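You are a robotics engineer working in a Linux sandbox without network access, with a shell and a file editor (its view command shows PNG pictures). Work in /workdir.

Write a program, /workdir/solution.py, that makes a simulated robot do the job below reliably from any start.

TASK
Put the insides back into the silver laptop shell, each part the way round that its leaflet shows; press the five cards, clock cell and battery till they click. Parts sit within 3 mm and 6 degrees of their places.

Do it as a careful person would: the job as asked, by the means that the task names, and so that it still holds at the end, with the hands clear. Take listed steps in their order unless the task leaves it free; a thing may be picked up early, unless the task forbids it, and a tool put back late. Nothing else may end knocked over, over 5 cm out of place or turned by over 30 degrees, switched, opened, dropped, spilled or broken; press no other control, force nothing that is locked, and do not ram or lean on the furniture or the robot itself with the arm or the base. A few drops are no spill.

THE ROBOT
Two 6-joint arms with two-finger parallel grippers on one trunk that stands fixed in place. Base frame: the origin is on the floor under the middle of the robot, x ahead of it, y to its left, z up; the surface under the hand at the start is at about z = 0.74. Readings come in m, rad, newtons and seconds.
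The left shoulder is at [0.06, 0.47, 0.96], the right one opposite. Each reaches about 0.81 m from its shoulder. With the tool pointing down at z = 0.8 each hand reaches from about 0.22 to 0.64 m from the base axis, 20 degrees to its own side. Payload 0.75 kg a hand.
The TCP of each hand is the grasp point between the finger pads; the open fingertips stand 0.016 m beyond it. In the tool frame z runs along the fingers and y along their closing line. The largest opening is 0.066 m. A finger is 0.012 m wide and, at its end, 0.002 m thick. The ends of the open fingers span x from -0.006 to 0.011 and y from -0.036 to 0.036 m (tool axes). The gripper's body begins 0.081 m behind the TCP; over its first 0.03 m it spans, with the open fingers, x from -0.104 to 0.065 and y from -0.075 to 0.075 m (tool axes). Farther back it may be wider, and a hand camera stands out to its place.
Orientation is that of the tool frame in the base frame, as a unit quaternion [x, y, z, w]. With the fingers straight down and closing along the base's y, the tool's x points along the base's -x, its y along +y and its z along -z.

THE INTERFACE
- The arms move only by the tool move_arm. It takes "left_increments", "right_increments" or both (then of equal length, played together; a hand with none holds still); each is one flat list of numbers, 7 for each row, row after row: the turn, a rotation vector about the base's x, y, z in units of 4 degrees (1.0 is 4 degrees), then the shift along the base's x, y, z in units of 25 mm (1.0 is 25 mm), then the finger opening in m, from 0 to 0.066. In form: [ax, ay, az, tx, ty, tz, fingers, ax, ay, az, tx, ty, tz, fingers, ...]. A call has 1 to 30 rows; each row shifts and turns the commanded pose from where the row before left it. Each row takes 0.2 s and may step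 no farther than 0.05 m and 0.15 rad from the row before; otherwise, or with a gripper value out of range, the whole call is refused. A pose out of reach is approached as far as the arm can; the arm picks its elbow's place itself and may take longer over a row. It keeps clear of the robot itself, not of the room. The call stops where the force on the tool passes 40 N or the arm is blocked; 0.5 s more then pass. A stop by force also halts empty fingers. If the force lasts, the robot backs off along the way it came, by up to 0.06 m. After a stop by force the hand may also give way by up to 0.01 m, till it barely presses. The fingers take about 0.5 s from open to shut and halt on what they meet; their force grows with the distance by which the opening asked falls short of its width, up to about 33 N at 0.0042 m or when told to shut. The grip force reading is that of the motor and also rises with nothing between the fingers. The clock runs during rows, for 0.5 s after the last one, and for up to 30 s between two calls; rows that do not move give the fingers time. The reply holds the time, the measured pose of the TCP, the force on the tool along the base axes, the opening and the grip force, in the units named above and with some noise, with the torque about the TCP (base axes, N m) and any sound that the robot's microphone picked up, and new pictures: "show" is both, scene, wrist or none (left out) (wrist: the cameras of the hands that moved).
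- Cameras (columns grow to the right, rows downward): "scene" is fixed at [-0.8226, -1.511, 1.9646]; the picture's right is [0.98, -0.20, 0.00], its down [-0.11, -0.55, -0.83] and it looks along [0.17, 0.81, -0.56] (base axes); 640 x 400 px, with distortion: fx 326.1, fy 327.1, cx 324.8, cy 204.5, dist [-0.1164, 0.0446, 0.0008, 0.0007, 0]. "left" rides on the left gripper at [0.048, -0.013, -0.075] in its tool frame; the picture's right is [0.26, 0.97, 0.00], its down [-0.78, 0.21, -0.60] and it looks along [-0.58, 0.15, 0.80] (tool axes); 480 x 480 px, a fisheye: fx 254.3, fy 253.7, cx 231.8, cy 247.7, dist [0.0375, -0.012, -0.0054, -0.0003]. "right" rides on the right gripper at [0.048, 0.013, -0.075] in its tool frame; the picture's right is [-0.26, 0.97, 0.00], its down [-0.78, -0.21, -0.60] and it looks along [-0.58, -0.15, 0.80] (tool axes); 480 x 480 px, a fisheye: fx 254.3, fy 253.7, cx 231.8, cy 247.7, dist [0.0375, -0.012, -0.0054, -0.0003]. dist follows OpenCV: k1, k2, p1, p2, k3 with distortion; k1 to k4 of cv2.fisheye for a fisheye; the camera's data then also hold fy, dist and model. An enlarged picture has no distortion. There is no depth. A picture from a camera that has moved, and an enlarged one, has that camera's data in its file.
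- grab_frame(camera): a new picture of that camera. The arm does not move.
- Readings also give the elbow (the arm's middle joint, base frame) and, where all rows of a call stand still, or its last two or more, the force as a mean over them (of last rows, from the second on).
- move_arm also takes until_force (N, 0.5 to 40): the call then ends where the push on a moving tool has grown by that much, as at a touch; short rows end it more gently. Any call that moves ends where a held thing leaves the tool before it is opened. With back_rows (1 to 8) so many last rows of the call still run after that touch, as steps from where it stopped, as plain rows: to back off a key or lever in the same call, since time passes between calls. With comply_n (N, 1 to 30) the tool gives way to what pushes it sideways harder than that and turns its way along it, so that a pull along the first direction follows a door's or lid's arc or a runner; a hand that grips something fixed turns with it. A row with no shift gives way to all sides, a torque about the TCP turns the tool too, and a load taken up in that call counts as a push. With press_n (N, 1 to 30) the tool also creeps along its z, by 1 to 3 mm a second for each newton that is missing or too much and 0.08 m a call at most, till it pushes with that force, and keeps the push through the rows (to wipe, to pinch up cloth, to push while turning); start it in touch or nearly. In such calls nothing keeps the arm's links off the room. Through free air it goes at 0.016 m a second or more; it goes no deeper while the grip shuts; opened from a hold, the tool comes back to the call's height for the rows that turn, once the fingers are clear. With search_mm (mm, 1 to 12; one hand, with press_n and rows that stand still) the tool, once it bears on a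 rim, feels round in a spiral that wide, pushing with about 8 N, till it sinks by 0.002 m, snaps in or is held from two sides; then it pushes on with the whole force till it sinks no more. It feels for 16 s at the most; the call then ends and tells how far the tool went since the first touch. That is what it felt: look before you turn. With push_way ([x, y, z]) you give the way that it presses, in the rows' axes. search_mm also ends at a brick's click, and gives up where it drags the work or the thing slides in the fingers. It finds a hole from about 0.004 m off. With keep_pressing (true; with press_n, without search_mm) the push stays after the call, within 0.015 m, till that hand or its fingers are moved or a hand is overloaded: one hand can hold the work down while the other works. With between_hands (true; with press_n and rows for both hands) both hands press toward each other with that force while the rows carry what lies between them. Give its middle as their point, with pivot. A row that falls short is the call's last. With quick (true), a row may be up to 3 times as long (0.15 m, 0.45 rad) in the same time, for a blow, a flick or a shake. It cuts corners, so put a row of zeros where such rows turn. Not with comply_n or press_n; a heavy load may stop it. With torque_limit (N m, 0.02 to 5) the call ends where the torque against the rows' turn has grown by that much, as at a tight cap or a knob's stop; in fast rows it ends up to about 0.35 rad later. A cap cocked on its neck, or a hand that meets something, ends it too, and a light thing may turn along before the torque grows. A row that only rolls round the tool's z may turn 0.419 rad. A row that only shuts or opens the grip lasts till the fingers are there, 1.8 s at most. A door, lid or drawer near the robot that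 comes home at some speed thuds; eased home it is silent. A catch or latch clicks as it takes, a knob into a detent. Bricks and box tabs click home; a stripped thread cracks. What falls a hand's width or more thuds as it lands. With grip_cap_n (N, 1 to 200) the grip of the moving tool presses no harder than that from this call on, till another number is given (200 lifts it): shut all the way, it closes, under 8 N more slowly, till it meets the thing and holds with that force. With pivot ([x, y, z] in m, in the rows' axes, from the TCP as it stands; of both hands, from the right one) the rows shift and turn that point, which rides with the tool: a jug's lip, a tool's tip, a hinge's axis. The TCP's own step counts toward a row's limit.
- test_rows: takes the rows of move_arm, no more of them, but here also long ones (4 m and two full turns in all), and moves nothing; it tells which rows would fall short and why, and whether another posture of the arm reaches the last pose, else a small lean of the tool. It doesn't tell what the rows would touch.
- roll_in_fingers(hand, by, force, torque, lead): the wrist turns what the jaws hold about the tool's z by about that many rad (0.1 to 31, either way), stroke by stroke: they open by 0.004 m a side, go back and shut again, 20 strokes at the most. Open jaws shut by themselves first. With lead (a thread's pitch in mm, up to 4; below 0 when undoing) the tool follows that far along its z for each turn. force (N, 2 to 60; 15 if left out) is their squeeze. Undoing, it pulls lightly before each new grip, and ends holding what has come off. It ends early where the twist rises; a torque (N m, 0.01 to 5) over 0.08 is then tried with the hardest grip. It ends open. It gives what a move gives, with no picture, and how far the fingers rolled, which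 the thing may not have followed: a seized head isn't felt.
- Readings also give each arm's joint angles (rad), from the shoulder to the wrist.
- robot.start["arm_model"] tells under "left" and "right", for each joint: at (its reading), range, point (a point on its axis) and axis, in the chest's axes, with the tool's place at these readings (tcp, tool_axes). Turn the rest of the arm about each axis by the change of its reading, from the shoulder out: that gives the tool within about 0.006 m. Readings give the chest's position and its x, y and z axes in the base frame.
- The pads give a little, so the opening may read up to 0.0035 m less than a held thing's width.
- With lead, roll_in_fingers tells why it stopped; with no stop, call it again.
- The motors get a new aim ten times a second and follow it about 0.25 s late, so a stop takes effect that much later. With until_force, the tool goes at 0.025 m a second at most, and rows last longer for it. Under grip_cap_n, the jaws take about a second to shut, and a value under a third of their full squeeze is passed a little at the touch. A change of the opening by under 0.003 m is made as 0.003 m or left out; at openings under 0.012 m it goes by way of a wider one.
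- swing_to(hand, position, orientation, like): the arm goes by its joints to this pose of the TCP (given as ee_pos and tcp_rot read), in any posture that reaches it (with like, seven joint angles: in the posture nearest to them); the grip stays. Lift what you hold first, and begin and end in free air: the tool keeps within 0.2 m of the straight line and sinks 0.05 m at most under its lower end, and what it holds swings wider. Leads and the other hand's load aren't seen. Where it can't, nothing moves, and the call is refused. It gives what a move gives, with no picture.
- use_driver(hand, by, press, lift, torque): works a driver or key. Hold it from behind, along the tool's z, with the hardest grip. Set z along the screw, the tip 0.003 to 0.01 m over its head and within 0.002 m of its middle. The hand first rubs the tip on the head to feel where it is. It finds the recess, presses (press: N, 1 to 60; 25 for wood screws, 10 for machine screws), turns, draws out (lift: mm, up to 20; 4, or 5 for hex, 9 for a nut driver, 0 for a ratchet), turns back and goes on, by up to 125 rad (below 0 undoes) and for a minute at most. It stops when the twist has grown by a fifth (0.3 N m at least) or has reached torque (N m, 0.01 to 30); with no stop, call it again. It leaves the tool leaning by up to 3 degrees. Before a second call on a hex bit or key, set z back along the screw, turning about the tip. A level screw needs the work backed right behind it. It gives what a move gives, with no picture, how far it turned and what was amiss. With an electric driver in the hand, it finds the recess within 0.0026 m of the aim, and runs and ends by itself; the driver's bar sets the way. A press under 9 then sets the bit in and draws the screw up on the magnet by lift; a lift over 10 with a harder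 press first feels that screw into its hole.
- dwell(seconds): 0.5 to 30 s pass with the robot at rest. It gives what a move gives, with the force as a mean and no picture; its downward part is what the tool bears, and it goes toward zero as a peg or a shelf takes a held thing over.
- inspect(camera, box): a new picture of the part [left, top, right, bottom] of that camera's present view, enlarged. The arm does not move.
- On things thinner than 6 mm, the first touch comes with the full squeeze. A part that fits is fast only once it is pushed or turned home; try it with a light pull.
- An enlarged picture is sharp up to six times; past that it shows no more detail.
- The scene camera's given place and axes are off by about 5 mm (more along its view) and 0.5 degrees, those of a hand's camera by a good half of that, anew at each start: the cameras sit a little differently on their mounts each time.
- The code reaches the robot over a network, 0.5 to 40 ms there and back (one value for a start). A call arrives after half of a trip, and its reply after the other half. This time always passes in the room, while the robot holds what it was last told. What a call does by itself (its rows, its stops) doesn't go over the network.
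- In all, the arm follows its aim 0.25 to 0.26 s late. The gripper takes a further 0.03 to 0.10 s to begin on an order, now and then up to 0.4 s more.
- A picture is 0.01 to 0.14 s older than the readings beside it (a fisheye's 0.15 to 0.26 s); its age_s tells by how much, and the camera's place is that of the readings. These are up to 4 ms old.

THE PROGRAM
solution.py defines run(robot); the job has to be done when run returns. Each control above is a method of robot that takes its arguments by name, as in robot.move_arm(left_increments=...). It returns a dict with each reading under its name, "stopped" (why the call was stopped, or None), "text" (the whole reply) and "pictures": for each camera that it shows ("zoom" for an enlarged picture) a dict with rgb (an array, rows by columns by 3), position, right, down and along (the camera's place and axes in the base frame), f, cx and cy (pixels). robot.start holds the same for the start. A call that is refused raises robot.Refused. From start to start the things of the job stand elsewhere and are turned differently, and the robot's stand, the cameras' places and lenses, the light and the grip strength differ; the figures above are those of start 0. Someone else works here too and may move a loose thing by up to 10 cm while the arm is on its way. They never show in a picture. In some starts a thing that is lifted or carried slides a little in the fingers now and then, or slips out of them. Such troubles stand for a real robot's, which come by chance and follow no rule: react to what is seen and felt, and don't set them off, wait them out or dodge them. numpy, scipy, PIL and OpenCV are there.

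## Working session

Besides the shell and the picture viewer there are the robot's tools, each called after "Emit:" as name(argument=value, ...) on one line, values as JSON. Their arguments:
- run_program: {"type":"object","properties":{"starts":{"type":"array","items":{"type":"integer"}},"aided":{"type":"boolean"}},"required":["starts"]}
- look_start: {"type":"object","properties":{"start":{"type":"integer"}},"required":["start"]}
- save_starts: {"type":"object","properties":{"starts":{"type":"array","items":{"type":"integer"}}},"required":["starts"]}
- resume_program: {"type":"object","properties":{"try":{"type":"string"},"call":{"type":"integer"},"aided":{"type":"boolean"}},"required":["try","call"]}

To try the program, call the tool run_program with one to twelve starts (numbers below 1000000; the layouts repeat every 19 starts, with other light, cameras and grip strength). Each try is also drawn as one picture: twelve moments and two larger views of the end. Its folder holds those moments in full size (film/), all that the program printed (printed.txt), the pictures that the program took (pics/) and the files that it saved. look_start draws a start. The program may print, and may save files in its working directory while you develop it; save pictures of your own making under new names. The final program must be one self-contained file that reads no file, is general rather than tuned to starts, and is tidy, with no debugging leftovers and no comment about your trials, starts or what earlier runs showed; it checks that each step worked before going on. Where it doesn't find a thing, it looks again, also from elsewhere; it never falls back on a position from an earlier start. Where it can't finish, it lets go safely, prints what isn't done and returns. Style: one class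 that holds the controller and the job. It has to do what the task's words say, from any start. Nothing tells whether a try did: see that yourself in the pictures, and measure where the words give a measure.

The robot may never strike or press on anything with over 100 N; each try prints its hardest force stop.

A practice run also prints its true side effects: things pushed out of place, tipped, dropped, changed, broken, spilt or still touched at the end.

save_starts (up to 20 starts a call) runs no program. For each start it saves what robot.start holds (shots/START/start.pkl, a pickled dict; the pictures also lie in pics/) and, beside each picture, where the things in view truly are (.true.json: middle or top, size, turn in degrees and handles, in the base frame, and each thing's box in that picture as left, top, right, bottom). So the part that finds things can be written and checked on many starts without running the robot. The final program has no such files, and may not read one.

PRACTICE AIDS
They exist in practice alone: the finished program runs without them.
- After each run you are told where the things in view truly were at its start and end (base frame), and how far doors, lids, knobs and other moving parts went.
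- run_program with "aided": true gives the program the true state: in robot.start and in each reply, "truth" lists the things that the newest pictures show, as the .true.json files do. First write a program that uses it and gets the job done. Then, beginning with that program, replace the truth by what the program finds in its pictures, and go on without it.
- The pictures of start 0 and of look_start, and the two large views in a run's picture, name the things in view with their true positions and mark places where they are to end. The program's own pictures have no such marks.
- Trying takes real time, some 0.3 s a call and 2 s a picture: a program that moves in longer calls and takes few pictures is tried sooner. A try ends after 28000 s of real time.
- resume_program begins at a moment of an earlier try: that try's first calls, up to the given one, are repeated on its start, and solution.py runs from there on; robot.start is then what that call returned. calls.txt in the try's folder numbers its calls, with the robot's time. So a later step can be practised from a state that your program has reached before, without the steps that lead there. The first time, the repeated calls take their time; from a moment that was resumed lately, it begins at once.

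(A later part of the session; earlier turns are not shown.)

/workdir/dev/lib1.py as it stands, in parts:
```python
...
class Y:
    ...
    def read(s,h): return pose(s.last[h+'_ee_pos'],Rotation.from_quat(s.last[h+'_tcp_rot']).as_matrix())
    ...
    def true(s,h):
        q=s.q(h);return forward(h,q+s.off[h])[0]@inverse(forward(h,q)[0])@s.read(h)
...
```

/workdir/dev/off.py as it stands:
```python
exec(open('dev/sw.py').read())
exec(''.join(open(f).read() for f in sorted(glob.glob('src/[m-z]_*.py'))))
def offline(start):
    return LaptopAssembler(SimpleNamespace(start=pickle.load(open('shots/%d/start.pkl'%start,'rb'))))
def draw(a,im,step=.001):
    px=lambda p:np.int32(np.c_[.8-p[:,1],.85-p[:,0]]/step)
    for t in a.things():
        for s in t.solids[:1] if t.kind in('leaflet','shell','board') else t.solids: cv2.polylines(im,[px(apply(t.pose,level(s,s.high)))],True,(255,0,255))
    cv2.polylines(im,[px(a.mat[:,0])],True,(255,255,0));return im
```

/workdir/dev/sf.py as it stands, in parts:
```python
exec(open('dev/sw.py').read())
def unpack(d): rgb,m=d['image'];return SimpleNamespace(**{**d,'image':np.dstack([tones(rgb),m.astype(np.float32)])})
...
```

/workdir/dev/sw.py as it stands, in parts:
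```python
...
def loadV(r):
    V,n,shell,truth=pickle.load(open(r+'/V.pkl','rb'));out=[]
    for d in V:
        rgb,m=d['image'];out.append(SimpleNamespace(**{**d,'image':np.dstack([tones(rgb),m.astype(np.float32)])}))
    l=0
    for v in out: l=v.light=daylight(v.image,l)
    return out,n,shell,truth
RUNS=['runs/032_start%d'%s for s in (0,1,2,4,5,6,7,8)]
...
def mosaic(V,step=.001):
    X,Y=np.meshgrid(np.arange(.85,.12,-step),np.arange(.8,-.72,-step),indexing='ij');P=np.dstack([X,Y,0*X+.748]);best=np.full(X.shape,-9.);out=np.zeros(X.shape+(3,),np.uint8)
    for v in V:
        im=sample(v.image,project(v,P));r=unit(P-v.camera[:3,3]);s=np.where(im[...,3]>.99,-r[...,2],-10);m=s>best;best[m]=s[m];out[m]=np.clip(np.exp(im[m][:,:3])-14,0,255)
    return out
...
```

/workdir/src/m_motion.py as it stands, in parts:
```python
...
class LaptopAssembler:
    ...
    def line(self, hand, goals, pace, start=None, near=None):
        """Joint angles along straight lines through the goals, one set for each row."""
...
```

```bash
cd /workdir; cat runs/045_start3/log.txt | cut -c1-170
```

```text
341 STATE memory t=521 cpu=0
341  > locate memory
343      fit memory q0.99 n641 [-0.4 0.2 -0.1 | -0.6 0.3 -0.2] z14.3
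343      fit memory q0.42 n298 [-3.1 -0.2 -0.2 | 0.3 -0.2 -0.1] z14.2
343      fit memory q0.30 n197 [1.5 -0.2 0.0 | 0.2 -0.0 -0.2] z14.3
343      fit memory q0.42 n298 [0.4 -0.2 -0.2 | 0.3 -0.2 -0.1] z14.2
343      fit memory q0.41 n295 [-3.1 -3.7 -0.2 | 0.3 -0.1 -0.1] z14.1
343      fit memory q0.42 n297 [-3.1 3.3 -0.1 | 0.4 -0.2 -0.1] z14.2
343    route memory c1.1 right w30 tip[0.  0.4 0.2] lean-6 
343  > pick memory
345      fit memory q1.00 n746 [0.5 0.4 -0.3 | 0.2 0.2 0.0] z14.0
349    lower h -1.2 miss [-1.1  0.2  1.2  3.5] bear 2.2/4.9
350    hop miss [1.7 1.3 0.7 5.9]
350    lower h -0.7 miss [1.7 1.3 0.7 5.9] bear 0.5/4.9
351    pinch gap 29.7 F 4.1
353      fit memory q0.98 n668 [-0.0 -0.3 0.6 | 0.1 -1.0 -0.1] z33.8
353    route memory c7.3 right w30 tip[ 0.  -1.6 -1.2] lean-6 RELAY [ 350.  -230.   740.4]
353  > put_down right
358    lower h 2.1 miss [ 0.9  0.5 -2.1  2.9] bear 6.4/5.6
358  > release right
361 STATE memory t=556 cpu=4
361  > locate memory
363      fit memory q0.90 n570 [-0.2 -0.4 -1.4 | -0.5 0.0 -0.0] z1.1
363      fit memory q0.51 n278 [-6.0 0.5 -1.6 | 0.5 -0.0 -0.2] z0.9
363      fit memory q0.32 n214 [-3.3 0.5 -1.5 | 0.4 -0.2 0.2] z1.1
363      fit memory q0.32 n216 [3.7 0.5 -1.6 | 0.4 -0.2 0.2] z1.0
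363      fit memory q0.32 n216 [0.2 -3.0 -1.5 | 0.3 -0.3 0.2] z1.0
363      fit memory q0.32 n215 [0.2 4.0 -1.5 | 0.4 -0.3 0.2] z1.0
363    route memory c1.1 right w30 tip[-0.   0.4  0.2] lean6 
363  > pick memory
366      fit memory q0.92 n661 [0.0 0.1 0.5 | 0.9 0.1 -0.1] z1.6
369    lower h -0.0 miss [-1.1 -1.1  0.   1.7] bear 2.5/5.2
370    pinch gap 29.4 F 7.2
372      fit memory q0.87 n578 [0.0 -0.3 -0.2 | 0.2 -0.0 -0.3] z19.3
372    route memory c1.1 right w30 tip[-0.   0.5 -0.2] lean6 
372  > insert right
375      fit memory q0.88 n590 [-0.1 -0.2 -0.3 | -0.4 -0.4 0.1] z40.6
376      fit board q0.77 n273 [0.9 0.2 -0.5 | -0.0 -0.0 -0.0] z9.0
386    lower h 0.7 miss [ 0.4  0.8 -0.7  1.8] bear 5.7/5.0
386  > release right
391      fit board q0.86 n308 [0.7 -0.1 -1.1 | 0.0 -0.0 -0.1] z8.4
391      fit memory q0.90 n453 [-0.1 -0.2 0.1 | 1.2 0.6 -0.1] z14.8
391    inspect memory True [-0.1 -0.4 1.3 | 0.9 -0.0 -0.1]
403    lower h -0.7 miss [-1.2 -1.2  0.7  0.1] bear 6.0/5.5
404    TEXT heard: snap
405    press memory True
405 STATE memory t=629 cpu=6
405  > locate memory
407      fit memory q1.00 n650 [1.0 0.9 -1.9 | -0.3 -0.1 -0.3] z14.1
407      fit memory q0.39 n279 [-4.3 -0.9 -2.0 | 0.1 0.0 -0.2] z14.0
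407      fit memory q0.32 n205 [1.6 -0.9 -1.9 | -0.1 0.1 -0.2] z14.1
407      fit memory q0.39 n275 [-0.8 -0.9 -2.0 | 0.1 0.0 -0.2] z14.0
407      fit memory q0.25 n165 [-3.2 -4.3 -1.6 | -0.1 0.2 -2.5] z14.5
407      fit memory q0.35 n246 [-4.3 2.6 -2.0 | 0.1 0.1 -0.2] z14.1
407    route memory c1.0 right w30 tip[ 0.  -0.  -0.3] lean0 
407  > pick memory
409      fit memory q1.00 n739 [-0.1 -0.4 -0.1 | 0.3 0.4 0.1] z14.0
411    lower h 0.3 miss [ 0.8 -0.4 -0.3  0.5] bear 2.5/5.1
412    pinch gap 29.4 F 6.9
413    STOPPED stopped in row 4 (right hand): the held thing left the tool; the commanded pose is now the measured one
414      fit memory q0.95 n506 [-2.3 -1.3 -15.5 | -1.3 0.2 0.1] z14.0
414    route memory c0.2 right w30 tip[ 2.2 -0.7 16. ] lean1 
414  > insert right
417      fit memory q0.21 n85 [4.2 -1.1 -0.6 | -0.7 0.4 -1.7] z52.2
417      fit memory q0.35 n142 [1.9 -1.2 -1.3 | -1.7 -2.0 -0.1] z51.5
417      fit memory q0.31 n166 [2.0 -0.4 2.3 | 4.5 -0.6 1.0] z55.0
417      fit memory q0.30 n176 [-0.9 1.0 2.4 | 3.2 -1.2 1.1] z55.0
417      fit memory q0.26 n150 [-0.6 2.2 2.1 | 3.4 -0.8 1.5] z54.7
417   SETBACK in insert it is not in the fingers as it should be
417 SETBACK it is not in the fingers as it should be
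417  > put_down right
434    lower h -10.4 miss [ 1.   0.5 10.4 -0.2] bear 3.3/5.3
434  > release right
437 STATE memory t=686 cpu=6
437  > locate memory
439      fit memory q1.00 n654 [-1.4 1.2 10.2 | 0.3 -0.6 0.1] z13.8
439      fit memory q0.44 n318 [-2.0 -1.2 10.2 | -0.1 0.1 -0.0] z13.8
439      fit memory q0.23 n151 [2.6 0.7 2.2 | 0.1 0.0 -0.2] z5.9
439      fit memory q0.44 n316 [1.5 -1.2 10.2 | -0.2 0.1 -0.0] z13.8
439      fit memory q0.21 n156 [-2.8 -2.8 2.0 | 0.2 0.0 -0.2] z5.6
439      fit memory q0.21 n157 [-1.0 -0.1 -0.3 | -0.3 0.3 -0.0] z3.3
439    route memory c1.0 right w30 tip[ 0.  -0.  -0.3] lean0 
439  > pick memory
441      fit memory q0.96 n706 [-0.3 -0.3 0.0 | -0.3 0.1 -0.1] z13.8
444    lower h -0.1 miss [ 1.3  1.2  0.1 -2. ] bear 2.8/5.5
445    pinch gap 29.7 F 5.1
447      fit memory q0.98 n675 [-0.2 0.1 0.1 | -0.3 0.1 -0.7] z31.5
447    route memory c7.4 right w30 tip[ 0.2  0.8 -1.2] lean0 RELAY [ 380.  -230.   740.4]
447  > put_down right
457    lower h 1.4 miss [ 0.3  0.  -1.4  0.9] bear 6.0/5.2
457  > release right
460 STATE memory t=721 cpu=10
460  > locate memory
462      fit memory q0.92 n587 [0.5 0.4 -0.3 | 0.5 -0.3 0.1] z1.5
462      fit memory q0.38 n261 [-0.5 -0.5 -0.1 | -0.3 0.1 0.1] z1.7
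462      fit memory q0.30 n195 [0.6 -0.5 -0.0 | -0.5 0.2 -0.1] z1.8
462      fit memory q0.53 n302 [-3.0 -0.5 0.0 | -0.5 0.1 0.0] z1.8
462      fit memory q0.38 n260 [-0.5 -4.0 -0.1 | -0.4 0.1 0.1] z1.7
462      fit memory q0.37 n259 [-0.5 3.0 -0.1 | -0.3 0.1 0.1] z1.7
462    route memory c1.1 right w30 tip[-0.   0.4  0.2] lean6 
462  > pick memory
464      fit memory q0.98 n726 [-0.3 0.1 0.7 | 0.4 0.1 -0.2] z2.1
467    lower h -0.5 miss [1.2 1.5 0.5 7. ] bear 2.9/5.5
468    pinch gap 29.7 F 6.3
470      fit memory q0.88 n585 [0.0 -0.5 -0.6 | -0.2 0.3 -0.2] z19.2
470    route memory c1.4 right w30 tip[-0.   2.1 -0.4] lean6 
470  > insert right
473      fit memory q0.87 n588 [-0.1 0.0 -0.2 | -0.2 0.4 0.1] z43.2
474      fit board q0.88 n166 [-0.7 0.8 -0.9 | 0.1 0.0 0.3] z8.6
488    lower h 1.1 miss [-0.3 -0.7 -1.1 -1.6] bear 6.2/5.3
488  > release right
493      fit board q0.83 n206 [-0.1 -0.1 -0.8 | 0.0 -0.0 -0.0] z8.7
493      fit memory q0.85 n417 [0.4 -0.4 -0.4 | -0.6 0.3 -0.2] z14.4
493    inspect memory True [-0.2 -0.1 0.6 | -0.1 0.1 -0.2]
501    lower h -0.9 miss [ 0.5  0.1  0.9 -3.7] bear 6.6/5.7
502    TEXT heard: snap
503    press memory True
503 STATE cell t=784 cpu=12
503  > locate cell
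505      fit cell q0.19 n27 [-4.2 -3.5 -0.3 | 0.0 -0.0 0.0] z11.4
505      fit cell q1.00 n157 [-3.1 0.4 2.8 | -0.0 -0.0 0.0] z14.5
505    route cell c1.4 right w20 tip[-0.5  0.   0.8] lean6 
505  > pick cell
507      fit cell q1.00 n222 [0.2 -0.0 -0.5 | -0.1 -0.2 0.0] z14.1
511    lower h 0.1 miss [-0.6  0.1 -0.1 -0.7] bear 2.8/5.2
512    pinch gap 19.1 F 6.8
514      fit cell q1.00 n152 [-0.6 0.1 -0.5 | 0.0 -1.1 -0.0] z32.0
514    route cell c1.1 right w20 tip[-0.5 -0.1  1. ] lean7 
514  > insert right
516      fit cell q0.48 n69 [0.2 -0.3 1.1 | -2.4 -2.7 0.0] z39.5
516      fit cell q0.51 n73 [-2.5 -0.3 0.9 | -2.5 -3.1 0.0] z39.3
516      fit cell q0.50 n75 [1.2 2.1 0.8 | -2.4 -0.3 0.0] z39.1
516      fit cell q0.47 n67 [-0.0 -2.8 0.6 | 0.7 0.2 -0.0] z39.0
516      fit cell q0.50 n72 [0.2 2.5 1.0 | -2.7 -2.9 0.0] z39.4
517      fit board q0.90 n188 [-0.0 0.3 -0.8 | -0.1 0.3 -0.1] z8.3
527    lower h 1.3 miss [ 0.3 -0.7 -1.3 -5.8] bear 5.7/5.5
528    hop miss [-0.1 -0.6 -3.   1.4]
539    lower h 1.8 miss [-0.1  0.2 -1.8  1.3] bear 6.9/5.5
540    hop miss [ 0.5 -0.1 -1.8 -1.9]
544    lower h 1.7 miss [ 0.2 -0.1 -1.7  1.1] bear 6.3/5.5
545    hop miss [ 0.6  1.2 -2.2 -3.3]
554    lower h 1.5 miss [-0.3 -0.9 -1.5  1.5] bear 5.6/5.5
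555    hop miss [ 0.2  1.6 -2.2 -4.4]
559    lower h 2.1 miss [-0.1 -0.  -2.1 -1.7] bear 6.1/5.5
560    hop miss [ 1.1  0.9 -2.1 -1.5]
562    lower h 2.2 miss [ 0.4 -0.2 -2.2  4.4] bear 5.6/5.5
563    hop miss [ 0.2  1.4 -3.2  1.6]
573    lower h 1.6 miss [ 0.  -0.8 -1.6 -3. ] bear 6.3/5.5
574    hop miss [-0.3 -0.3 -2.6 -2.8]
581    lower h 1.8 miss [-0.2 -0.7 -1.8  1.8] bear 5.6/5.5
582    hop miss [ 1.4  2.2 -2.4  0.7]
590    lower h 1.8 miss [-0.4 -1.  -1.8 -0.7] bear 6.1/5.5
591    hop miss [ 0.   0.6 -2.2 -2.7]
599    lower h 1.6 miss [-0.4  0.2 -1.6 -1.7] bear 5.8/5.5
600    hop miss [ 0.5 -0.7 -2.6 -1.2]
610    lower h 1.6 miss [ 0.4 -0.6 -1.6 -0.5] bear 6.5/5.5
611    hop miss [ 0.   1.1 -1.8 -0.3]
615    lower h 1.8 miss [-0.1  0.1 -1.8 -3.3] bear 6.0/5.5
616    hop miss [-1.1 -0.4 -1.8  2.2]
625    lower h 1.7 miss [-0.6 -0.2 -1.7  1.5] bear 5.7/5.5
625  > release right
630      fit board q0.94 n242 [2.0 -1.6 -1.2 | -0.1 0.1 0.4] z7.9
630      fit cell q0.55 n61 [-0.0 -2.6 7.1 | 0.1 -0.2 0.0] z21.6
630      fit cell q1.00 n111 [-2.2 -1.9 -1.0 | 0.2 -0.2 -0.0] z13.5
630    inspect cell True [0.0 -0.2 1.0 | 0.6 -0.2 14.5]
643    lower h -0.8 miss [-0.1  0.6  0.8  0.6] bear 5.6/4.9
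646    TEXT heard: snap
647    press cell True
647 STATE modem t=980 cpu=18
647  > locate modem
649      fit modem q0.42 n247 [2.2 0.9 4.7 | 0.1 0.3 -1.6] z17.8
649      fit modem q0.43 n249 [-1.3 0.8 5.1 | 0.2 0.3 -1.5] z18.2
649      fit modem q0.15 n96 [0.3 1.1 4.5 | 0.2 -0.0 -1.6] z17.6
649      fit modem q0.38 n218 [2.0 -1.9 -1.8 | -0.5 -0.2 -1.3] z11.3
649      fit modem q0.34 n192 [1.9 1.0 -0.8 | 0.1 -0.0 -1.9] z12.3
649      fit modem q1.00 n580 [-0.8 -3.4 1.7 | 0.0 -0.4 -1.5] z14.7
649      fit modem q0.31 n188 [-5.5 -0.8 5.1 | 0.2 -0.2 -1.5] z18.2
649      fit modem q0.27 n120 [-1.0 -2.7 -2.1 | 0.0 0.0 -1.6] z11.0
649      fit modem q0.34 n208 [-1.8 -1.6 -2.8 | 0.4 -0.0 -1.6] z10.3
649      fit modem q0.27 n127 [2.8 -1.1 0.1 | 0.1 0.0 -1.5] z13.2
649      fit modem q0.26 n133 [2.4 0.8 -2.3 | 0.0 0.0 -1.6] z10.8
649      fit modem q0.64 n375 [-3.1 3.5 2.6 | -0.1 -0.2 -1.4] z15.7
649      fit modem q0.30 n162 [0.9 0.3 -0.4 | 0.0 -0.2 -1.6] z12.6
649      fit modem q0.23 n138 [0.2 -0.9 1.8 | -0.0 -0.0 -1.5] z14.9
649      fit modem q0.64 n377 [-3.1 -0.0 2.5 | -0.0 -0.2 -1.4] z15.6
649      fit modem q0.23 n139 [-3.3 2.6 1.5 | -0.0 -0.0 -1.4] z14.6
649    route modem c0.7 right w22 tip[-0.8  0.   0.7] lean-12 
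649  > pick modem
651      fit modem q0.95 n803 [-0.9 0.3 -1.5 | -0.2 0.4 -0.0] z13.2
654    lower h -0.8 miss [1.4 0.9 0.8 2.4] bear 3.0/5.5
655    pinch gap 21.5 F 6.8
657      fit modem q0.90 n611 [0.3 0.1 0.3 | -0.6 -0.1 0.0] z32.8
657    route modem c0.6 right w22 tip[-1.4 -0.  -1.7] lean-12 
657  > insert right
660      fit modem q0.95 n646 [-0.1 0.0 0.1 | 0.0 0.3 -0.0] z40.0
661      fit board q0.71 n230 [1.0 0.3 -0.1 | -0.0 0.1 0.1] z8.6
677    lower h 0.2 miss [-0.  -1.1 -0.2  3.9] bear 6.1/5.4
677  > release right
682      fit board q0.93 n212 [-0.6 -0.0 -0.3 | -0.1 0.0 -0.2] z8.4
682      fit modem q0.87 n301 [0.6 -0.2 1.2 | -0.4 0.2 -0.5] z15.1
682    inspect modem True [0.1 -0.2 1.6 | -0.6 0.2 -0.5]
694    lower h 0.0 miss [ 0.1  0.4 -0.   1.8] bear 6.5/5.4
696    TEXT heard: snap
697    press modem True
697 STATE radio t=1065 cpu=19
697  > locate radio
699      fit radio q1.00 n509 [-1.9 0.5 4.6 | -0.1 0.4 -0.8] z14.6
699      fit radio q0.51 n270 [-1.0 0.3 3.7 | -0.5 -0.2 -0.8] z13.7
699      fit radio q0.35 n197 [-3.2 0.2 3.4 | -0.6 0.1 -0.7] z13.4
699      fit radio q0.51 n271 [2.5 0.3 3.7 | -0.5 -0.2 -0.8] z13.7
699      fit radio q0.51 n260 [-1.4 -3.2 3.5 | -0.6 0.1 -0.7] z13.5
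699      fit radio q0.30 n152 [-1.4 2.4 -2.4 | -0.1 0.2 -0.9] z7.6
699      fit radio q0.52 n276 [-2.2 -0.4 4.1 | 0.1 -0.1 -0.8] z14.1
699      fit radio q0.48 n265 [-1.4 -0.5 4.3 | 0.2 0.2 -0.8] z14.3
699      fit radio q0.52 n278 [1.3 -0.4 4.1 | 0.1 -0.1 -0.8] z14.1
699      fit radio q0.25 n130 [-2.1 -1.1 3.3 | -0.0 -0.1 -0.7] z13.3
699      fit radio q0.53 n282 [-2.2 3.1 4.4 | 0.3 -0.1 -0.9] z14.3
699      fit radio q0.45 n246 [-1.9 -0.2 3.9 | 0.5 -0.4 -0.7] z13.9
699      fit radio q0.45 n229 [0.2 -0.3 3.1 | 0.5 -0.1 -0.8] z13.0
699      fit radio q0.45 n246 [1.5 -0.2 4.2 | 0.4 -0.5 -0.7] z14.1
699      fit radio q0.45 n246 [-1.9 -3.7 3.9 | 0.5 -0.4 -0.7] z13.9
699      fit radio q0.45 n246 [-2.0 3.3 4.2 | 0.4 -0.5 -0.7] z14.1
699    route radio c0.8 right w27 tip[-0.8  0.   0.7] lean12 
699  > pick radio
701      fit radio q1.00 n796 [0.0 -0.1 -0.3 | 0.1 0.3 -0.1] z14.3
705    lower h -0.6 miss [-0.2 -0.5  0.6  4.9] bear 3.3/5.6
706    pinch gap 26.7 F 3.3
708      fit radio q1.00 n717 [-0.1 0.1 -0.0 | 0.7 0.0 0.2] z33.0
708    route radio c0.5 right w27 tip[-1.4 -0.1 -0.3] lean12 
708  > insert right
712      fit radio q0.91 n656 [-0.3 0.1 1.2 | 1.0 1.7 0.4] z38.1
713      fit board q0.82 n243 [0.8 0.2 -0.6 | 0.1 0.0 0.1] z8.1
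727    lower h 2.5 miss [ 0.1 -0.6 -2.5 -6.3] bear 4.9/4.6
728    hop miss [ 0.3  0.5 -3.2  2. ]
732    TEXT heard: snap
733    lower h 0.8 miss [-0.6 -0.5 -0.8  0.6] bear 4.8/4.6
733  > release right
738      fit board q0.82 n244 [-0.3 0.1 -0.8 | 0.1 0.1 -0.1] z7.8
738      fit radio q0.82 n255 [0.4 -0.3 -1.1 | -0.7 1.1 -0.6] z12.9
738    inspect radio True [0.0 -0.1 -0.0 | -0.9 1.3 -0.6]
751    lower h -1.0 miss [ 0.   0.3  1.  -1. ] bear 6.6/5.1
753    press radio True
753 STATE storage t=1151 cpu=21
753  > locate storage
755      fit storage q1.00 n468 [-0.4 -0.9 -1.4 | -0.1 0.1 -0.3] z14.4
755      fit storage q0.52 n242 [-2.9 0.9 -1.3 | 0.1 -0.2 -0.1] z14.4
755      fit storage q0.30 n139 [0.7 0.9 -1.5 | 0.0 -0.1 -0.2] z14.2
755      fit storage q0.52 n242 [0.6 0.9 -1.3 | 0.1 -0.2 -0.1] z14.5
755      fit storage q0.52 n242 [-2.9 -2.6 -1.3 | 0.1 -0.2 -0.1] z14.5
755      fit storage q0.36 n168 [-2.9 1.8 -1.0 | 0.3 -0.1 -0.1] z14.8
755    route storage c0.9 right w42 tip[-0.8  0.   0.7] lean12 
755  > pick storage
757      fit storage q1.00 n786 [0.3 -0.4 -0.8 | -0.1 0.4 -0.0] z13.6
762    lower h -1.6 miss [ 0.9 -0.4  1.6 -2.8] bear 2.6/5.7
763    hop miss [ 0.4  1.5 -0.   9.2]
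763    lower h 0.0 miss [ 0.4  1.5 -0.   9.2] bear 1.4/5.7
764    pinch gap 41.6 F 5.7
766      fit storage q1.00 n723 [-0.0 -0.0 0.3 | -0.8 0.2 -1.0] z31.9
766    route storage c7.1 right w42 tip[ 1.2  0.  -0.5] lean11 RELAY [ 320.  -230.   740.4]
766  > put_down right
772    lower h 1.9 miss [ 0.3  0.5 -1.9 -4.4] bear 6.9/5.6
772  > release right
775 STATE storage t=1193 cpu=24
775  > locate storage
777      fit storage q0.94 n436 [0.2 0.5 -0.4 | -0.1 -0.3 0.1] z1.9
777      fit storage q0.50 n232 [-4.1 -0.6 0.5 | 0.2 -0.6 -0.1] z2.9
777      fit storage q0.39 n131 [-0.1 -0.6 -1.8 | -0.1 -0.2 0.1] z0.6
777      fit storage q0.51 n238 [-0.6 -0.6 0.1 | 0.2 -0.5 -0.1] z2.5
777      fit storage q0.36 n113 [2.8 -1.7 0.0 | 0.1 -0.0 3.0] z2.4
777      fit storage q0.38 n164 [2.8 2.8 0.0 | -0.1 -0.1 2.9] z2.3
777    route storage c0.9 right w42 tip[-0.8  0.   0.7] lean12 
777  > pick storage
779      fit storage q1.00 n786 [-0.2 -0.3 -0.7 | 0.1 0.6 0.0] z1.2
782    lower h 0.1 miss [-0.2 -0.6 -0.1 -0.3] bear 2.9/5.5
783    pinch gap 41.3 F 7.1
785      fit storage q1.00 n719 [0.3 0.0 -0.2 | 0.0 0.6 0.0] z19.3
785    route storage c0.6 right w42 tip[-0.6 -0.   1. ] lean11 
785  > insert right
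787      fit storage q0.97 n694 [-0.2 -0.1 0.4 | 1.5 -1.2 0.1] z39.1
788      fit board q0.74 n251 [0.1 -0.4 -0.8 | -0.0 0.1 0.0] z8.3
800    lower h 0.8 miss [-0.4 -0.3 -0.8 -2.1] bear 6.1/5.4
800  > release right
801    TEXT heard: snap
805      fit board q0.79 n254 [-0.2 -0.1 -0.9 | 0.0 0.0 -0.3] z8.2
805      fit storage q0.96 n337 [0.2 -0.5 0.6 | -1.0 0.2 -0.6] z14.8
805    inspect storage True [-0.0 -0.0 1.5 | -1.1 0.3 -0.2]
815    lower h -1.3 miss [-0.3 -0.1  1.3 -1.9] bear 5.6/5.4
817    press storage True
817 STATE end t=1257 cpu=25
```

```bash
cd /workdir; ls runs/032_start0 runs/034_start9 | head -40; cat dev/sheet.py; cat dev/p1.py | head -40; sed -n 5,40p dev/vis.py
```

```text
runs/032_start0:
C.pkl
L.pkl
V.pkl
W.pkl
calls.txt
film
film.png
pics
printed.txt
solution.py

runs/034_start9:
F.pkl
calls.txt
film
film.png
log.txt
pics
printed.txt
solution.py
import cv2,numpy as np,pickle,sys
def sheet(ims,out='/tmp/a.png',cols=3,size=480,labels=None):
    t=[]
    for i,im in enumerate(ims):
        s=size/max(im.shape[:2]); im=cv2.resize(im,None,fx=s,fy=s,interpolation=cv2.INTER_AREA if s<1 else cv2.INTER_CUBIC)
        if im.ndim==2: im=np.dstack([im]*3)
        c=np.zeros((size,size,3),np.uint8);c[:im.shape[0],:im.shape[1]]=im[:size,:size]
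        if labels: cv2.putText(c,str(labels[i]),(3,14),0,.5,(255,0,255),1)
        t.append(c)
    while len(t)%cols: t.append(t[0]*0)
    cv2.imwrite(out,np.vstack([np.hstack(t[i:i+cols]) for i in range(0,len(t),cols)])[...,::-1])
if __name__=='__main__':
    P=pickle.load(open(sys.argv[1],'rb'))
    ks=sys.argv[3:]
    sheet([np.rot90(P[k]['rgb'],2).copy() for k in ks],sys.argv[2],labels=ks)
import json
exec(open('dev/off.py').read())
def world(s):
    T={}
    for f in glob.glob('shots/%d/pics/000_*.true.json'%s):
        for t in json.load(open(f))['things']: T[t['name'],t['centre'][0],t['centre'][1]]=t
    a=offline(s);G=[]
    for t in T.values():
        k=[k for k,nm in NAMES.items() if nm in t['name']]
        if not k or k[0] in CARDS+('cell',): continue
        k=k[0];P=flat(*t['centre'][:2],(t['foot_top_z'][0] if k=='pipe' else .74)+REST.get(k,0),(t['yaw']+180*('left' in t['name']))*DEG);G.append((k,P))
        if k=='shell': a.shell.pose=P
        if k=='chip':
            for kk,x,y in(('storage',.004,.069),('memory',0,.133),('memory',0,.197),('radio',-.09,.196),('modem',-.091,.133),('cell',-.092,.07)): G.append((kk,P@flat(x,y,-.001,-np.pi/2 if (kk,y) not in(('memory',.133),('modem',.133)) else np.pi/2)))
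            a.clutter.append(SimpleNamespace(kind='pad',solids=box(-45,98,170,250,0,5.5,'pink'),pose=shifted(P,-UP*.0145)))
    for k,P in G:
        for p in a.parts:
            if p.kind==k and p.pose is None: p.pose=P;break
    x,y=a.shell.pose[:2,3];a.mat=np.float32([[[x-.225,y-.53]],[[x+.5,y-.53]],[[x+.5,y+.53]],[[x-.225,y+.53]]])
    return a
if __name__=='__main__':
  for s in range(int(sys.argv[1]),19,2):
    a=world(s);o='%2d (%.2f %5.2f)'%(s,*a.shell.pose[:2,3]);t=time.process_time()
    for p in a.parts:
        if p.kind in PINCHES:
            if p.pose is None: o+=' %s?'%p.kind[:4]
            else:
                try:
                    b=a.plan(p)
                    if p.kind=='battery': o+=' [%.0f,%.0f,%.0f]'%(b.tip[0,3]*1e3,b.width*1e3,np.degrees(np.arccos(-b.tip[2,2])))
                    if b.cost>9 or p.kind=='battery': o+=' %s:%s%.1f'%(p.kind[:4],'R' if b.relay is not None else '',b.cost)
                except Setback: o+=' %s:NO-%s%s'%(p.kind[:4],'' if np.isfinite(a.efforts(p,p.pose,grips(p.kind))).any() else 'pick','' if np.isfinite(a.efforts(p,p.base.pose@p.home,grips(p.kind))).any() else 'put')
        p.pose=p.base.pose@p.home
    print(o,'%.0fs'%(time.process_time()-t),flush=True)
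def loadD(): return sum([pickle.load(open('/workdir/runs/%s/D.pkl'%r,'rb')) for r in('028_start3','030_start3')],[])
def rgb_of(view): return np.clip(np.exp(view.image[...,:3])-14,0,255)
def overlay(view,items,zoom=1.,gamma=.7,crop=False,raw=False):
    im=(255*(rgb_of(view)/255)**gamma*(.6+.4*view.image[...,3:])).astype(np.uint8);off=np.zeros(2)
    if crop:
        uv=project(view,apply(items[0][1],corners(items[0][0])));c=(uv.max(0)+uv.min(0))/2;w=min(np.ptp(uv,axis=0).max()*.6,240);off=np.clip(c-w,0,480-2*w).astype(int);im=im[off[1]:off[1]+int(2*w),off[0]:off[0]+int(2*w)];zoom*=480/len(im)
    im=cv2.resize(im,None,fx=zoom,fy=zoom,interpolation=cv2.INTER_CUBIC)
    for solids,P in items*(not raw):
        step=max(.2*MM,1.26*abs(apply(inverse(P),view.camera[:3,3])[2])/view.focal);m=match_edges(solids,P,view,step,6)
        if not m: continue
        s,p=pick_peaks(m.scores,np.zeros(len(m.scores)),1.);ok=(p>.55)&(abs(s)<1.8)
        for u,o in zip((project(view,apply(P,m.points))-off+.5)*zoom-.5,ok): cv2.circle(im,tuple(np.rint(u*8).astype(int)),7,(0,255,0) if o else (255,0,0),-1,cv2.LINE_AA,3)
    return im
class Source:
    def __init__(s,name):
        s.text=open('/workdir/src/b_models.py').read();t=ast.parse(s.text);d=[n for n in t.body if isinstance(n,ast.Assign) and getattr(n.targets[0],'id','')=='SHAPES'][0].value
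        node=d.values[[k.value for k in d.keys].index(name)];s.spans=[];s.v=[]
        class T(ast.NodeTransformer):
            def visit_UnaryOp(_,n):
                return _.num(n,-n.operand.value) if isinstance(n.operand,ast.Constant) else _.generic_visit(n)
            def visit_Constant(_,n): return _.num(n,n.value) if not isinstance(n.value,str) else n
            def num(_,n,v):
                s.spans.append((n.lineno,n.col_offset,n.end_col_offset));s.v.append(v);return ast.parse('V[%d]'%(len(s.v)-1),mode='eval').body
        s.code=compile(ast.fix_missing_locations(ast.Expression(T().visit(node))),'m','eval');s.v=np.array(s.v,float)
        s.ctx=[s.text.split('\n')[l-1][max(0,a-14):a]+'['+s.text.split('\n')[l-1][a:b]+']' for l,a,b in s.spans]
    def make(s,v): return eval(s.code,{**globals(),'V':v})
def refine(name,views,poses,shared=False,sigma=1.,pose_doubt=None,tie=None):
    """one linear step; poses per view (or shared); prints suggested numbers"""
    S=Source(name);solids=S.make(S.v);n=len(S.v)
    def pts(v):
        so=S.make(v);rings=[level(b,b.high if up else b.low) for a,b in zip(solids,so) for up in([True] if a.high==a.low else [True,False])]
        return np.vstack(rings),np.vstack([np.roll(r,-1,0) for r in rings])
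    A0,B0=pts(S.v);dA=[];dB=[]
    for k in range(n):
        A,B=pts(S.v+np.eye(n)[k]*1e-3);dA.append((A-A0)*1e3);dB.append((B-B0)*1e3)
    dA=np.array(dA);dB=np.array(dB);R=[];Sc=[];st=[]
```

```bash
cd /workdir; cat > dev/m1.py <<'E'
exec(open('dev/sw.py').read())
ims=[]
for r in RUNS:
    V,n,shell,truth=loadV(r);m=mosaic(V,.002)
    for x in np.arange(.2,.85,.1): cv2.line(m,(0,int((.85-x)/.002)),(8,int((.85-x)/.002)),(255,255,0))
    for y in np.arange(-.7,.8,.1): cv2.line(m,(int((.8-y)/.002),0),(int((.8-y)/.002),8+8*(abs(y)<.01)),(255,255,0))
    cv2.putText(m,r[-6:],(10,30),0,.6,(255,0,255),2);ims.append(m)
cv2.imwrite('/tmp/a.png',np.vstack([np.hstack(ims[i:i+2]) for i in range(0,8,2)])[...,::-1])
E
python3 dev/m1.py
```

```text
(no output)
```

View /tmp/a.png

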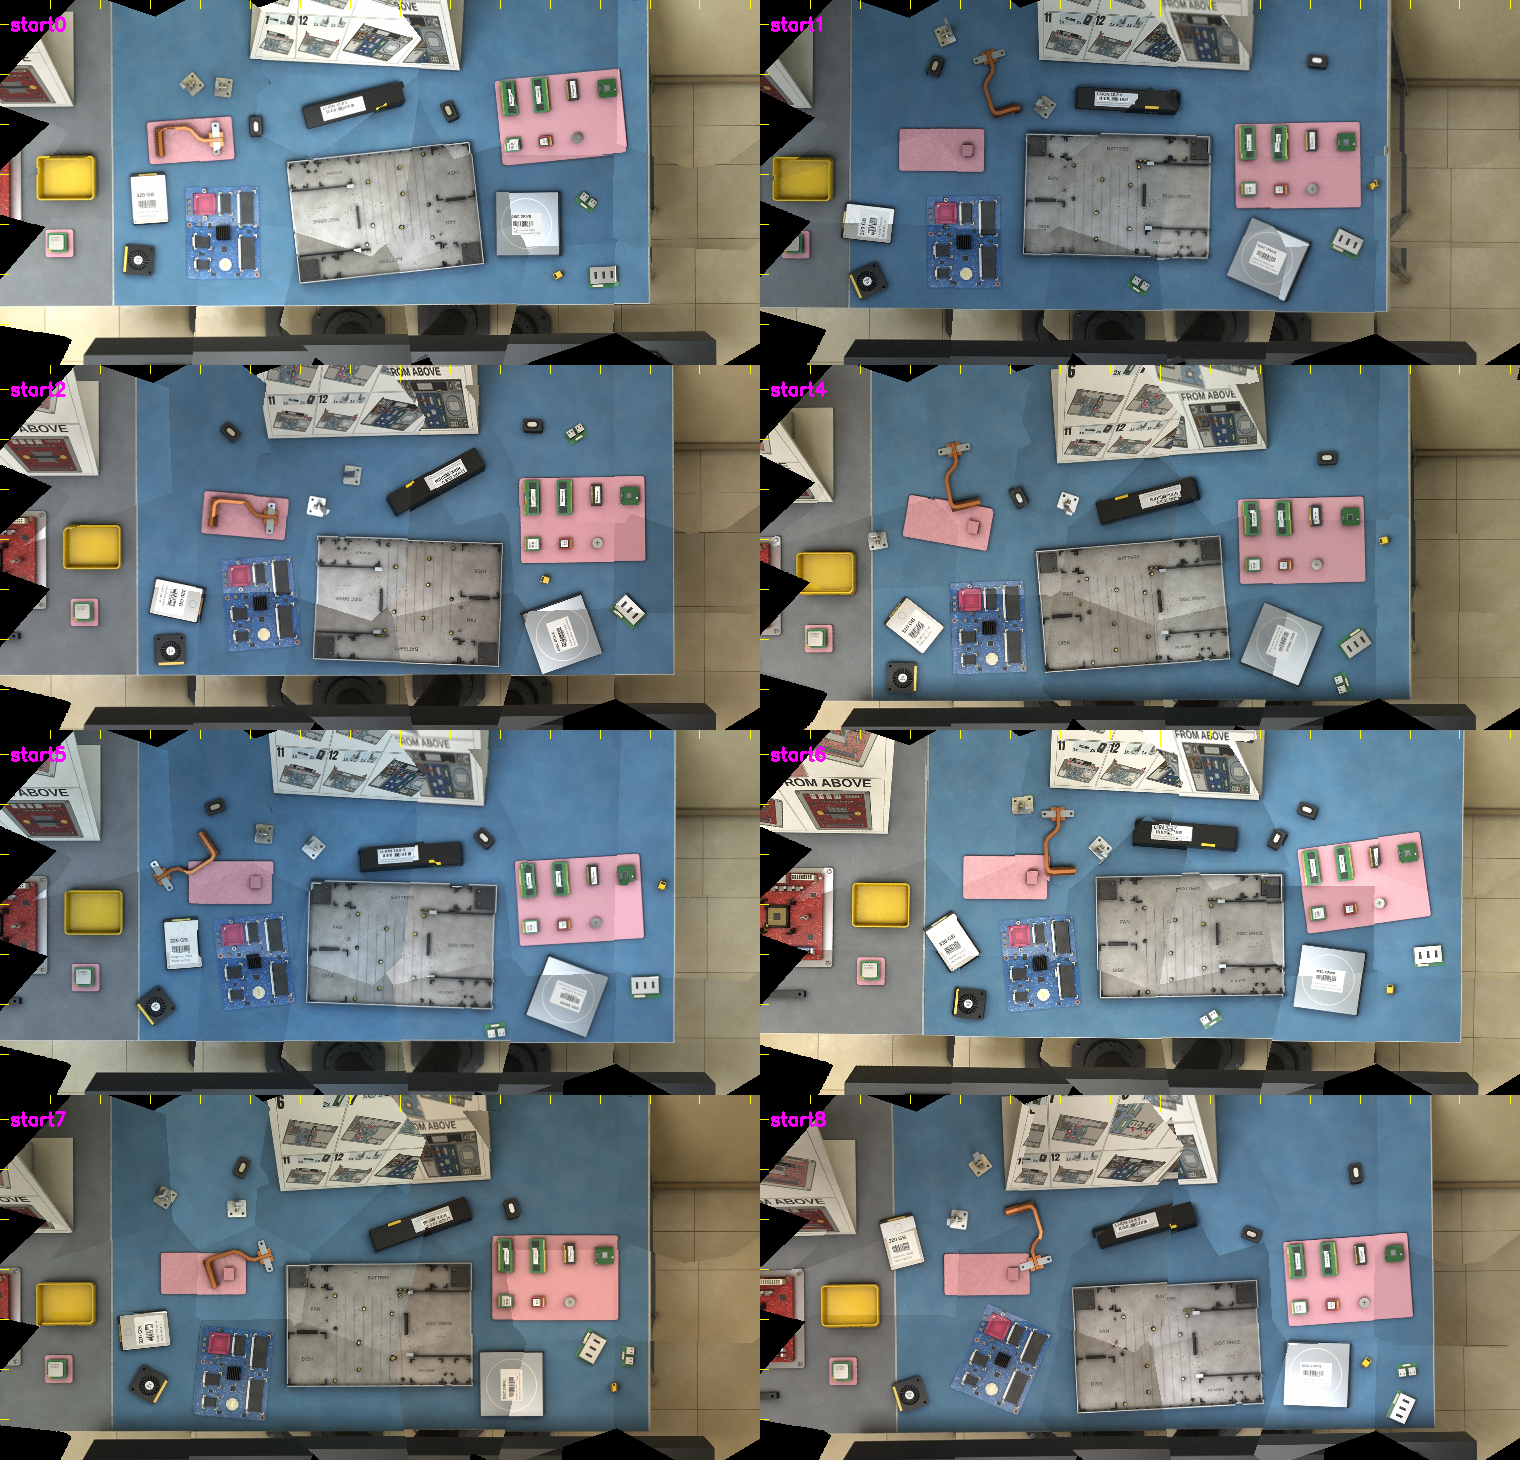

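```bash
cd /workdir; python3 - <<'E'
import json,glob
for s in range(19):
    T={}
    for f in glob.glob('shots/%d/pics/000_*.true.json'%s):
        for t in json.load(open(f))['things']: T[t['name']]=t
    sh=T['silver laptop shell']
    f=lambda n:('(%.2f %5.2f %4d)'%(T[n]['centre'][0]-sh['centre'][0],T[n]['centre'][1]-sh['centre'][1],T[n]['yaw']) if n in T else '      ?        ')
    print('%2d'%s,'shell %.2f %5.2f %4d'%(*sh['centre'][:2],sh['yaw']),'L',f('left lid hinge'),'R',f('right lid hinge'),'caddy',f('disk caddy'),'drive',f('slim disc drive'),'batt',f('long battery block'))
E
grep -n "hinge" runs/038_start3/log.txt | head -40; grep -n "hinge" runs/038_start9/log.txt | head
```

```text
 0 shell 0.41  0.03   96 L (0.26  0.38  -49) R (0.25  0.32   83) caddy (0.03  0.47  -87) drive (-0.02 -0.29  -90) batt (0.22  0.06  -76)
 1 shell 0.46  0.09  -91 L (0.18  0.15 -125) R (0.32  0.35  -67) caddy (-0.06  0.50   -6) drive (-0.12 -0.30 -113) batt (0.19 -0.02  -93)
 2 shell 0.38 -0.01   88 L (0.19  0.18   79) R (0.26  0.11   82) caddy (0.00  0.46  168) drive (-0.06 -0.31   19) batt (0.24 -0.06  119)
 3 shell 0.36  0.00  -93 L (0.20  0.48    0) R (0.32  0.35 -163) caddy (0.02  0.43  -99) drive (-0.07 -0.34 -104) batt (0.20  0.02  -79)
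 4 shell 0.37  0.05  -86 L (0.13  0.51 -170) R (0.20  0.13  161) caddy (-0.04  0.44  -39) drive (-0.08 -0.29  158) batt (0.21 -0.03  104)
 5 shell 0.42 -0.00  -92 L (0.22  0.27  -96) R (0.20  0.17   48) caddy (0.00  0.44  -86) drive (-0.10 -0.33   70) batt (0.18 -0.02  -86)
 6 shell 0.43 -0.06  -88 L (0.17  0.18  -43) R (0.26  0.34 -176) caddy (-0.02  0.47  -55) drive (-0.08 -0.28  -97) batt (0.20  0.01  -94)
 7 shell 0.39  0.04  -90 L       ?         R (0.23  0.28    2) caddy (-0.01  0.47    6) drive (-0.12 -0.26    1) batt (0.20 -0.08  109)
 8 shell 0.35 -0.02  -88 L       ?         R (0.37  0.37   36) caddy       ?         drive (-0.06 -0.30  -93) batt (0.24  0.04  -75)
 9 shell 0.42  0.04  -89 L (0.27  0.46  149) R (0.27  0.38   77) caddy (0.02  0.49  101) drive (-0.10 -0.29  165) batt (0.21  0.03  -88)
10 shell 0.32  0.05  -95 L (0.21  0.51   -1) R (0.23  0.41  -70) caddy (0.00  0.45  -87) drive (-0.08 -0.32  -86) batt (0.23  0.03  -79)
11 shell 0.39  0.14  -87 L (0.28  0.20  143) R (0.27  0.31   -6) caddy (0.01  0.46 -116) drive (-0.10 -0.31  -94) batt (0.18 -0.01  -91)
12 shell 0.36  0.14  -92 L (0.23  0.23  158) R (0.30  0.38   15) caddy (0.02  0.45  -87) drive (-0.06 -0.28  -88) batt (0.24  0.03  -96)
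13 shell 0.36  0.09  -93 L (0.36  0.30 -167) R (0.21  0.17   90) caddy (0.00  0.46  -86) drive (-0.08 -0.31 -109) batt (0.25 -0.01  -95)
14 shell 0.43 -0.03  -90 L (0.18  0.23   89) R (0.18  0.43 -106) caddy (-0.08  0.51  139) drive (-0.11 -0.33  -88) batt (0.18  0.02   81)
15 shell 0.38  0.09  -93 L (0.29  0.33  -68) R (0.22  0.25   59) caddy (-0.00  0.47  -30) drive (-0.08 -0.29  -91) batt (0.19  0.07 -104)
16 shell 0.38  0.10  -94 L (0.22  0.33  -26) R (0.21  0.18   -6) caddy (-0.05  0.48   79) drive (-0.09 -0.30 -100) batt (0.22 -0.06  -84)
17 shell 0.35  0.05  -94 L (0.22  0.16   87) R (0.35  0.22   -2) caddy (0.03  0.47   72) drive (-0.07 -0.31 -155) batt (0.20  0.00 -106)
18 shell 0.44 -0.01  -89 L (0.16  0.22 -180) R (0.32  0.34  139) caddy (0.00  0.42  -80) drive (-0.09 -0.30  -80) batt (0.20 -0.08  -71)
8:80  > spot hinge
9:80  > spot hinge
52:150  > spot hinge
53:150  > spot hinge
777:1121 STATE hinge t=1541 cpu=146
778:1121  > locate hinge
779:1123      fit hinge q0.84 n312 [0.2 -0.3 -1.2 | -0.3 0.4 -0.4]
780:1123      fit hinge q0.44 n168 [-2.2 -2.2 -0.7 | 0.3 -0.2 -0.4]
781:1123      fit hinge q0.56 n248 [-0.2 0.3 -1.2 | 0.1 -1.6 -0.4]
782:1123      fit hinge q0.45 n172 [-1.6 2.3 0.1 | -1.0 0.7 -0.3]
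783:1123    route hinge c0.9 left w12 tip[11.1  0.  26.5] lean18 
784:1123  > pick hinge
785:1126      fit hinge q0.72 n296 [0.5 -0.1 0.1 | 0.3 -0.2 -0.0]
788:1135      fit hinge q0.83 n273 [-0.2 0.7 0.9 | 0.3 -3.6 -0.9]
789:1135    route hinge c0.2 left w12 tip[12.4 -0.1 24.9] lean22 
791:1138      fit hinge q0.84 n276 [0.1 0.0 -0.0 | -0.1 -0.2 0.2]
835:1190      fit hinge q0.91 n229 [-0.2 0.8 -2.1 | 0.5 1.6 1.9]
836:1190    inspect hinge True [0.1 1.2 0.3 | -0.4 1.2 2.2]
837:1190 STATE hinge t=1646 cpu=147
838:1190  > locate hinge
839:1192      fit hinge q0.82 n292 [0.3 -0.4 -0.6 | -0.7 -0.1 -0.1]
840:1192      fit hinge q0.45 n181 [-1.7 -3.1 7.3 | 0.3 -3.5 -0.3]
841:1192      fit hinge q0.52 n214 [-0.4 0.4 -0.6 | -0.6 -2.3 -0.0]
842:1192      fit hinge q0.47 n184 [-0.3 3.1 7.7 | -0.3 -0.8 -0.0]
843:1192    route hinge c4.2 left w6 tip[11.5  0.4 26.5] lean18 RELAY [ 320.  -110.   744.4]
844:1192  > pick hinge
845:1194      fit hinge q0.77 n260 [-0.1 -0.4 -0.0 | 0.1 -0.0 -0.1]
848:1203      fit hinge q0.89 n209 [-0.5 0.0 0.9 | -1.0 -1.5 -0.1]
849:1203    route hinge c3.8 left w6 tip[12.5  0.3 23.4] lean19 RELAY [ 320.  -110.   744.4]
853:1210 STATE hinge t=1676 cpu=152
854:1210  > locate hinge
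855:1212      fit hinge q0.82 n300 [1.0 -0.4 -2.8 | -0.0 0.3 -1.3]
856:1212      fit hinge q0.46 n167 [-2.1 -3.2 -0.1 | 0.5 -0.2 -1.3]
857:1212      fit hinge q0.52 n212 [-1.1 0.4 -2.7 | -0.2 -0.8 -1.3]
858:1212      fit hinge q0.47 n176 [-1.3 3.2 -0.2 | -0.5 -0.6 -1.1]
859:1212    route hinge c0.4 right w6 tip[11.5 -0.  25. ] lean0 
860:1212  > pick hinge
861:1215      fit hinge q0.87 n416 [-0.2 0.1 1.7 | -0.2 -0.4 0.1]
864:1223      fit hinge q0.86 n356 [-0.5 1.6 0.2 | 0.4 0.2 0.3]
865:1223    route hinge c0.2 right w6 tip[12.  -2.8 27. ] lean-1 
8:80  > spot hinge
9:80  > spot hinge
96:183  > spot hinge
97:183  > spot hinge
121:219  > spot hinge
122:219  > spot hinge
414:589  > spot hinge
415:589  > spot hinge
437:625  > spot hinge
438:625  > spot hinge
```

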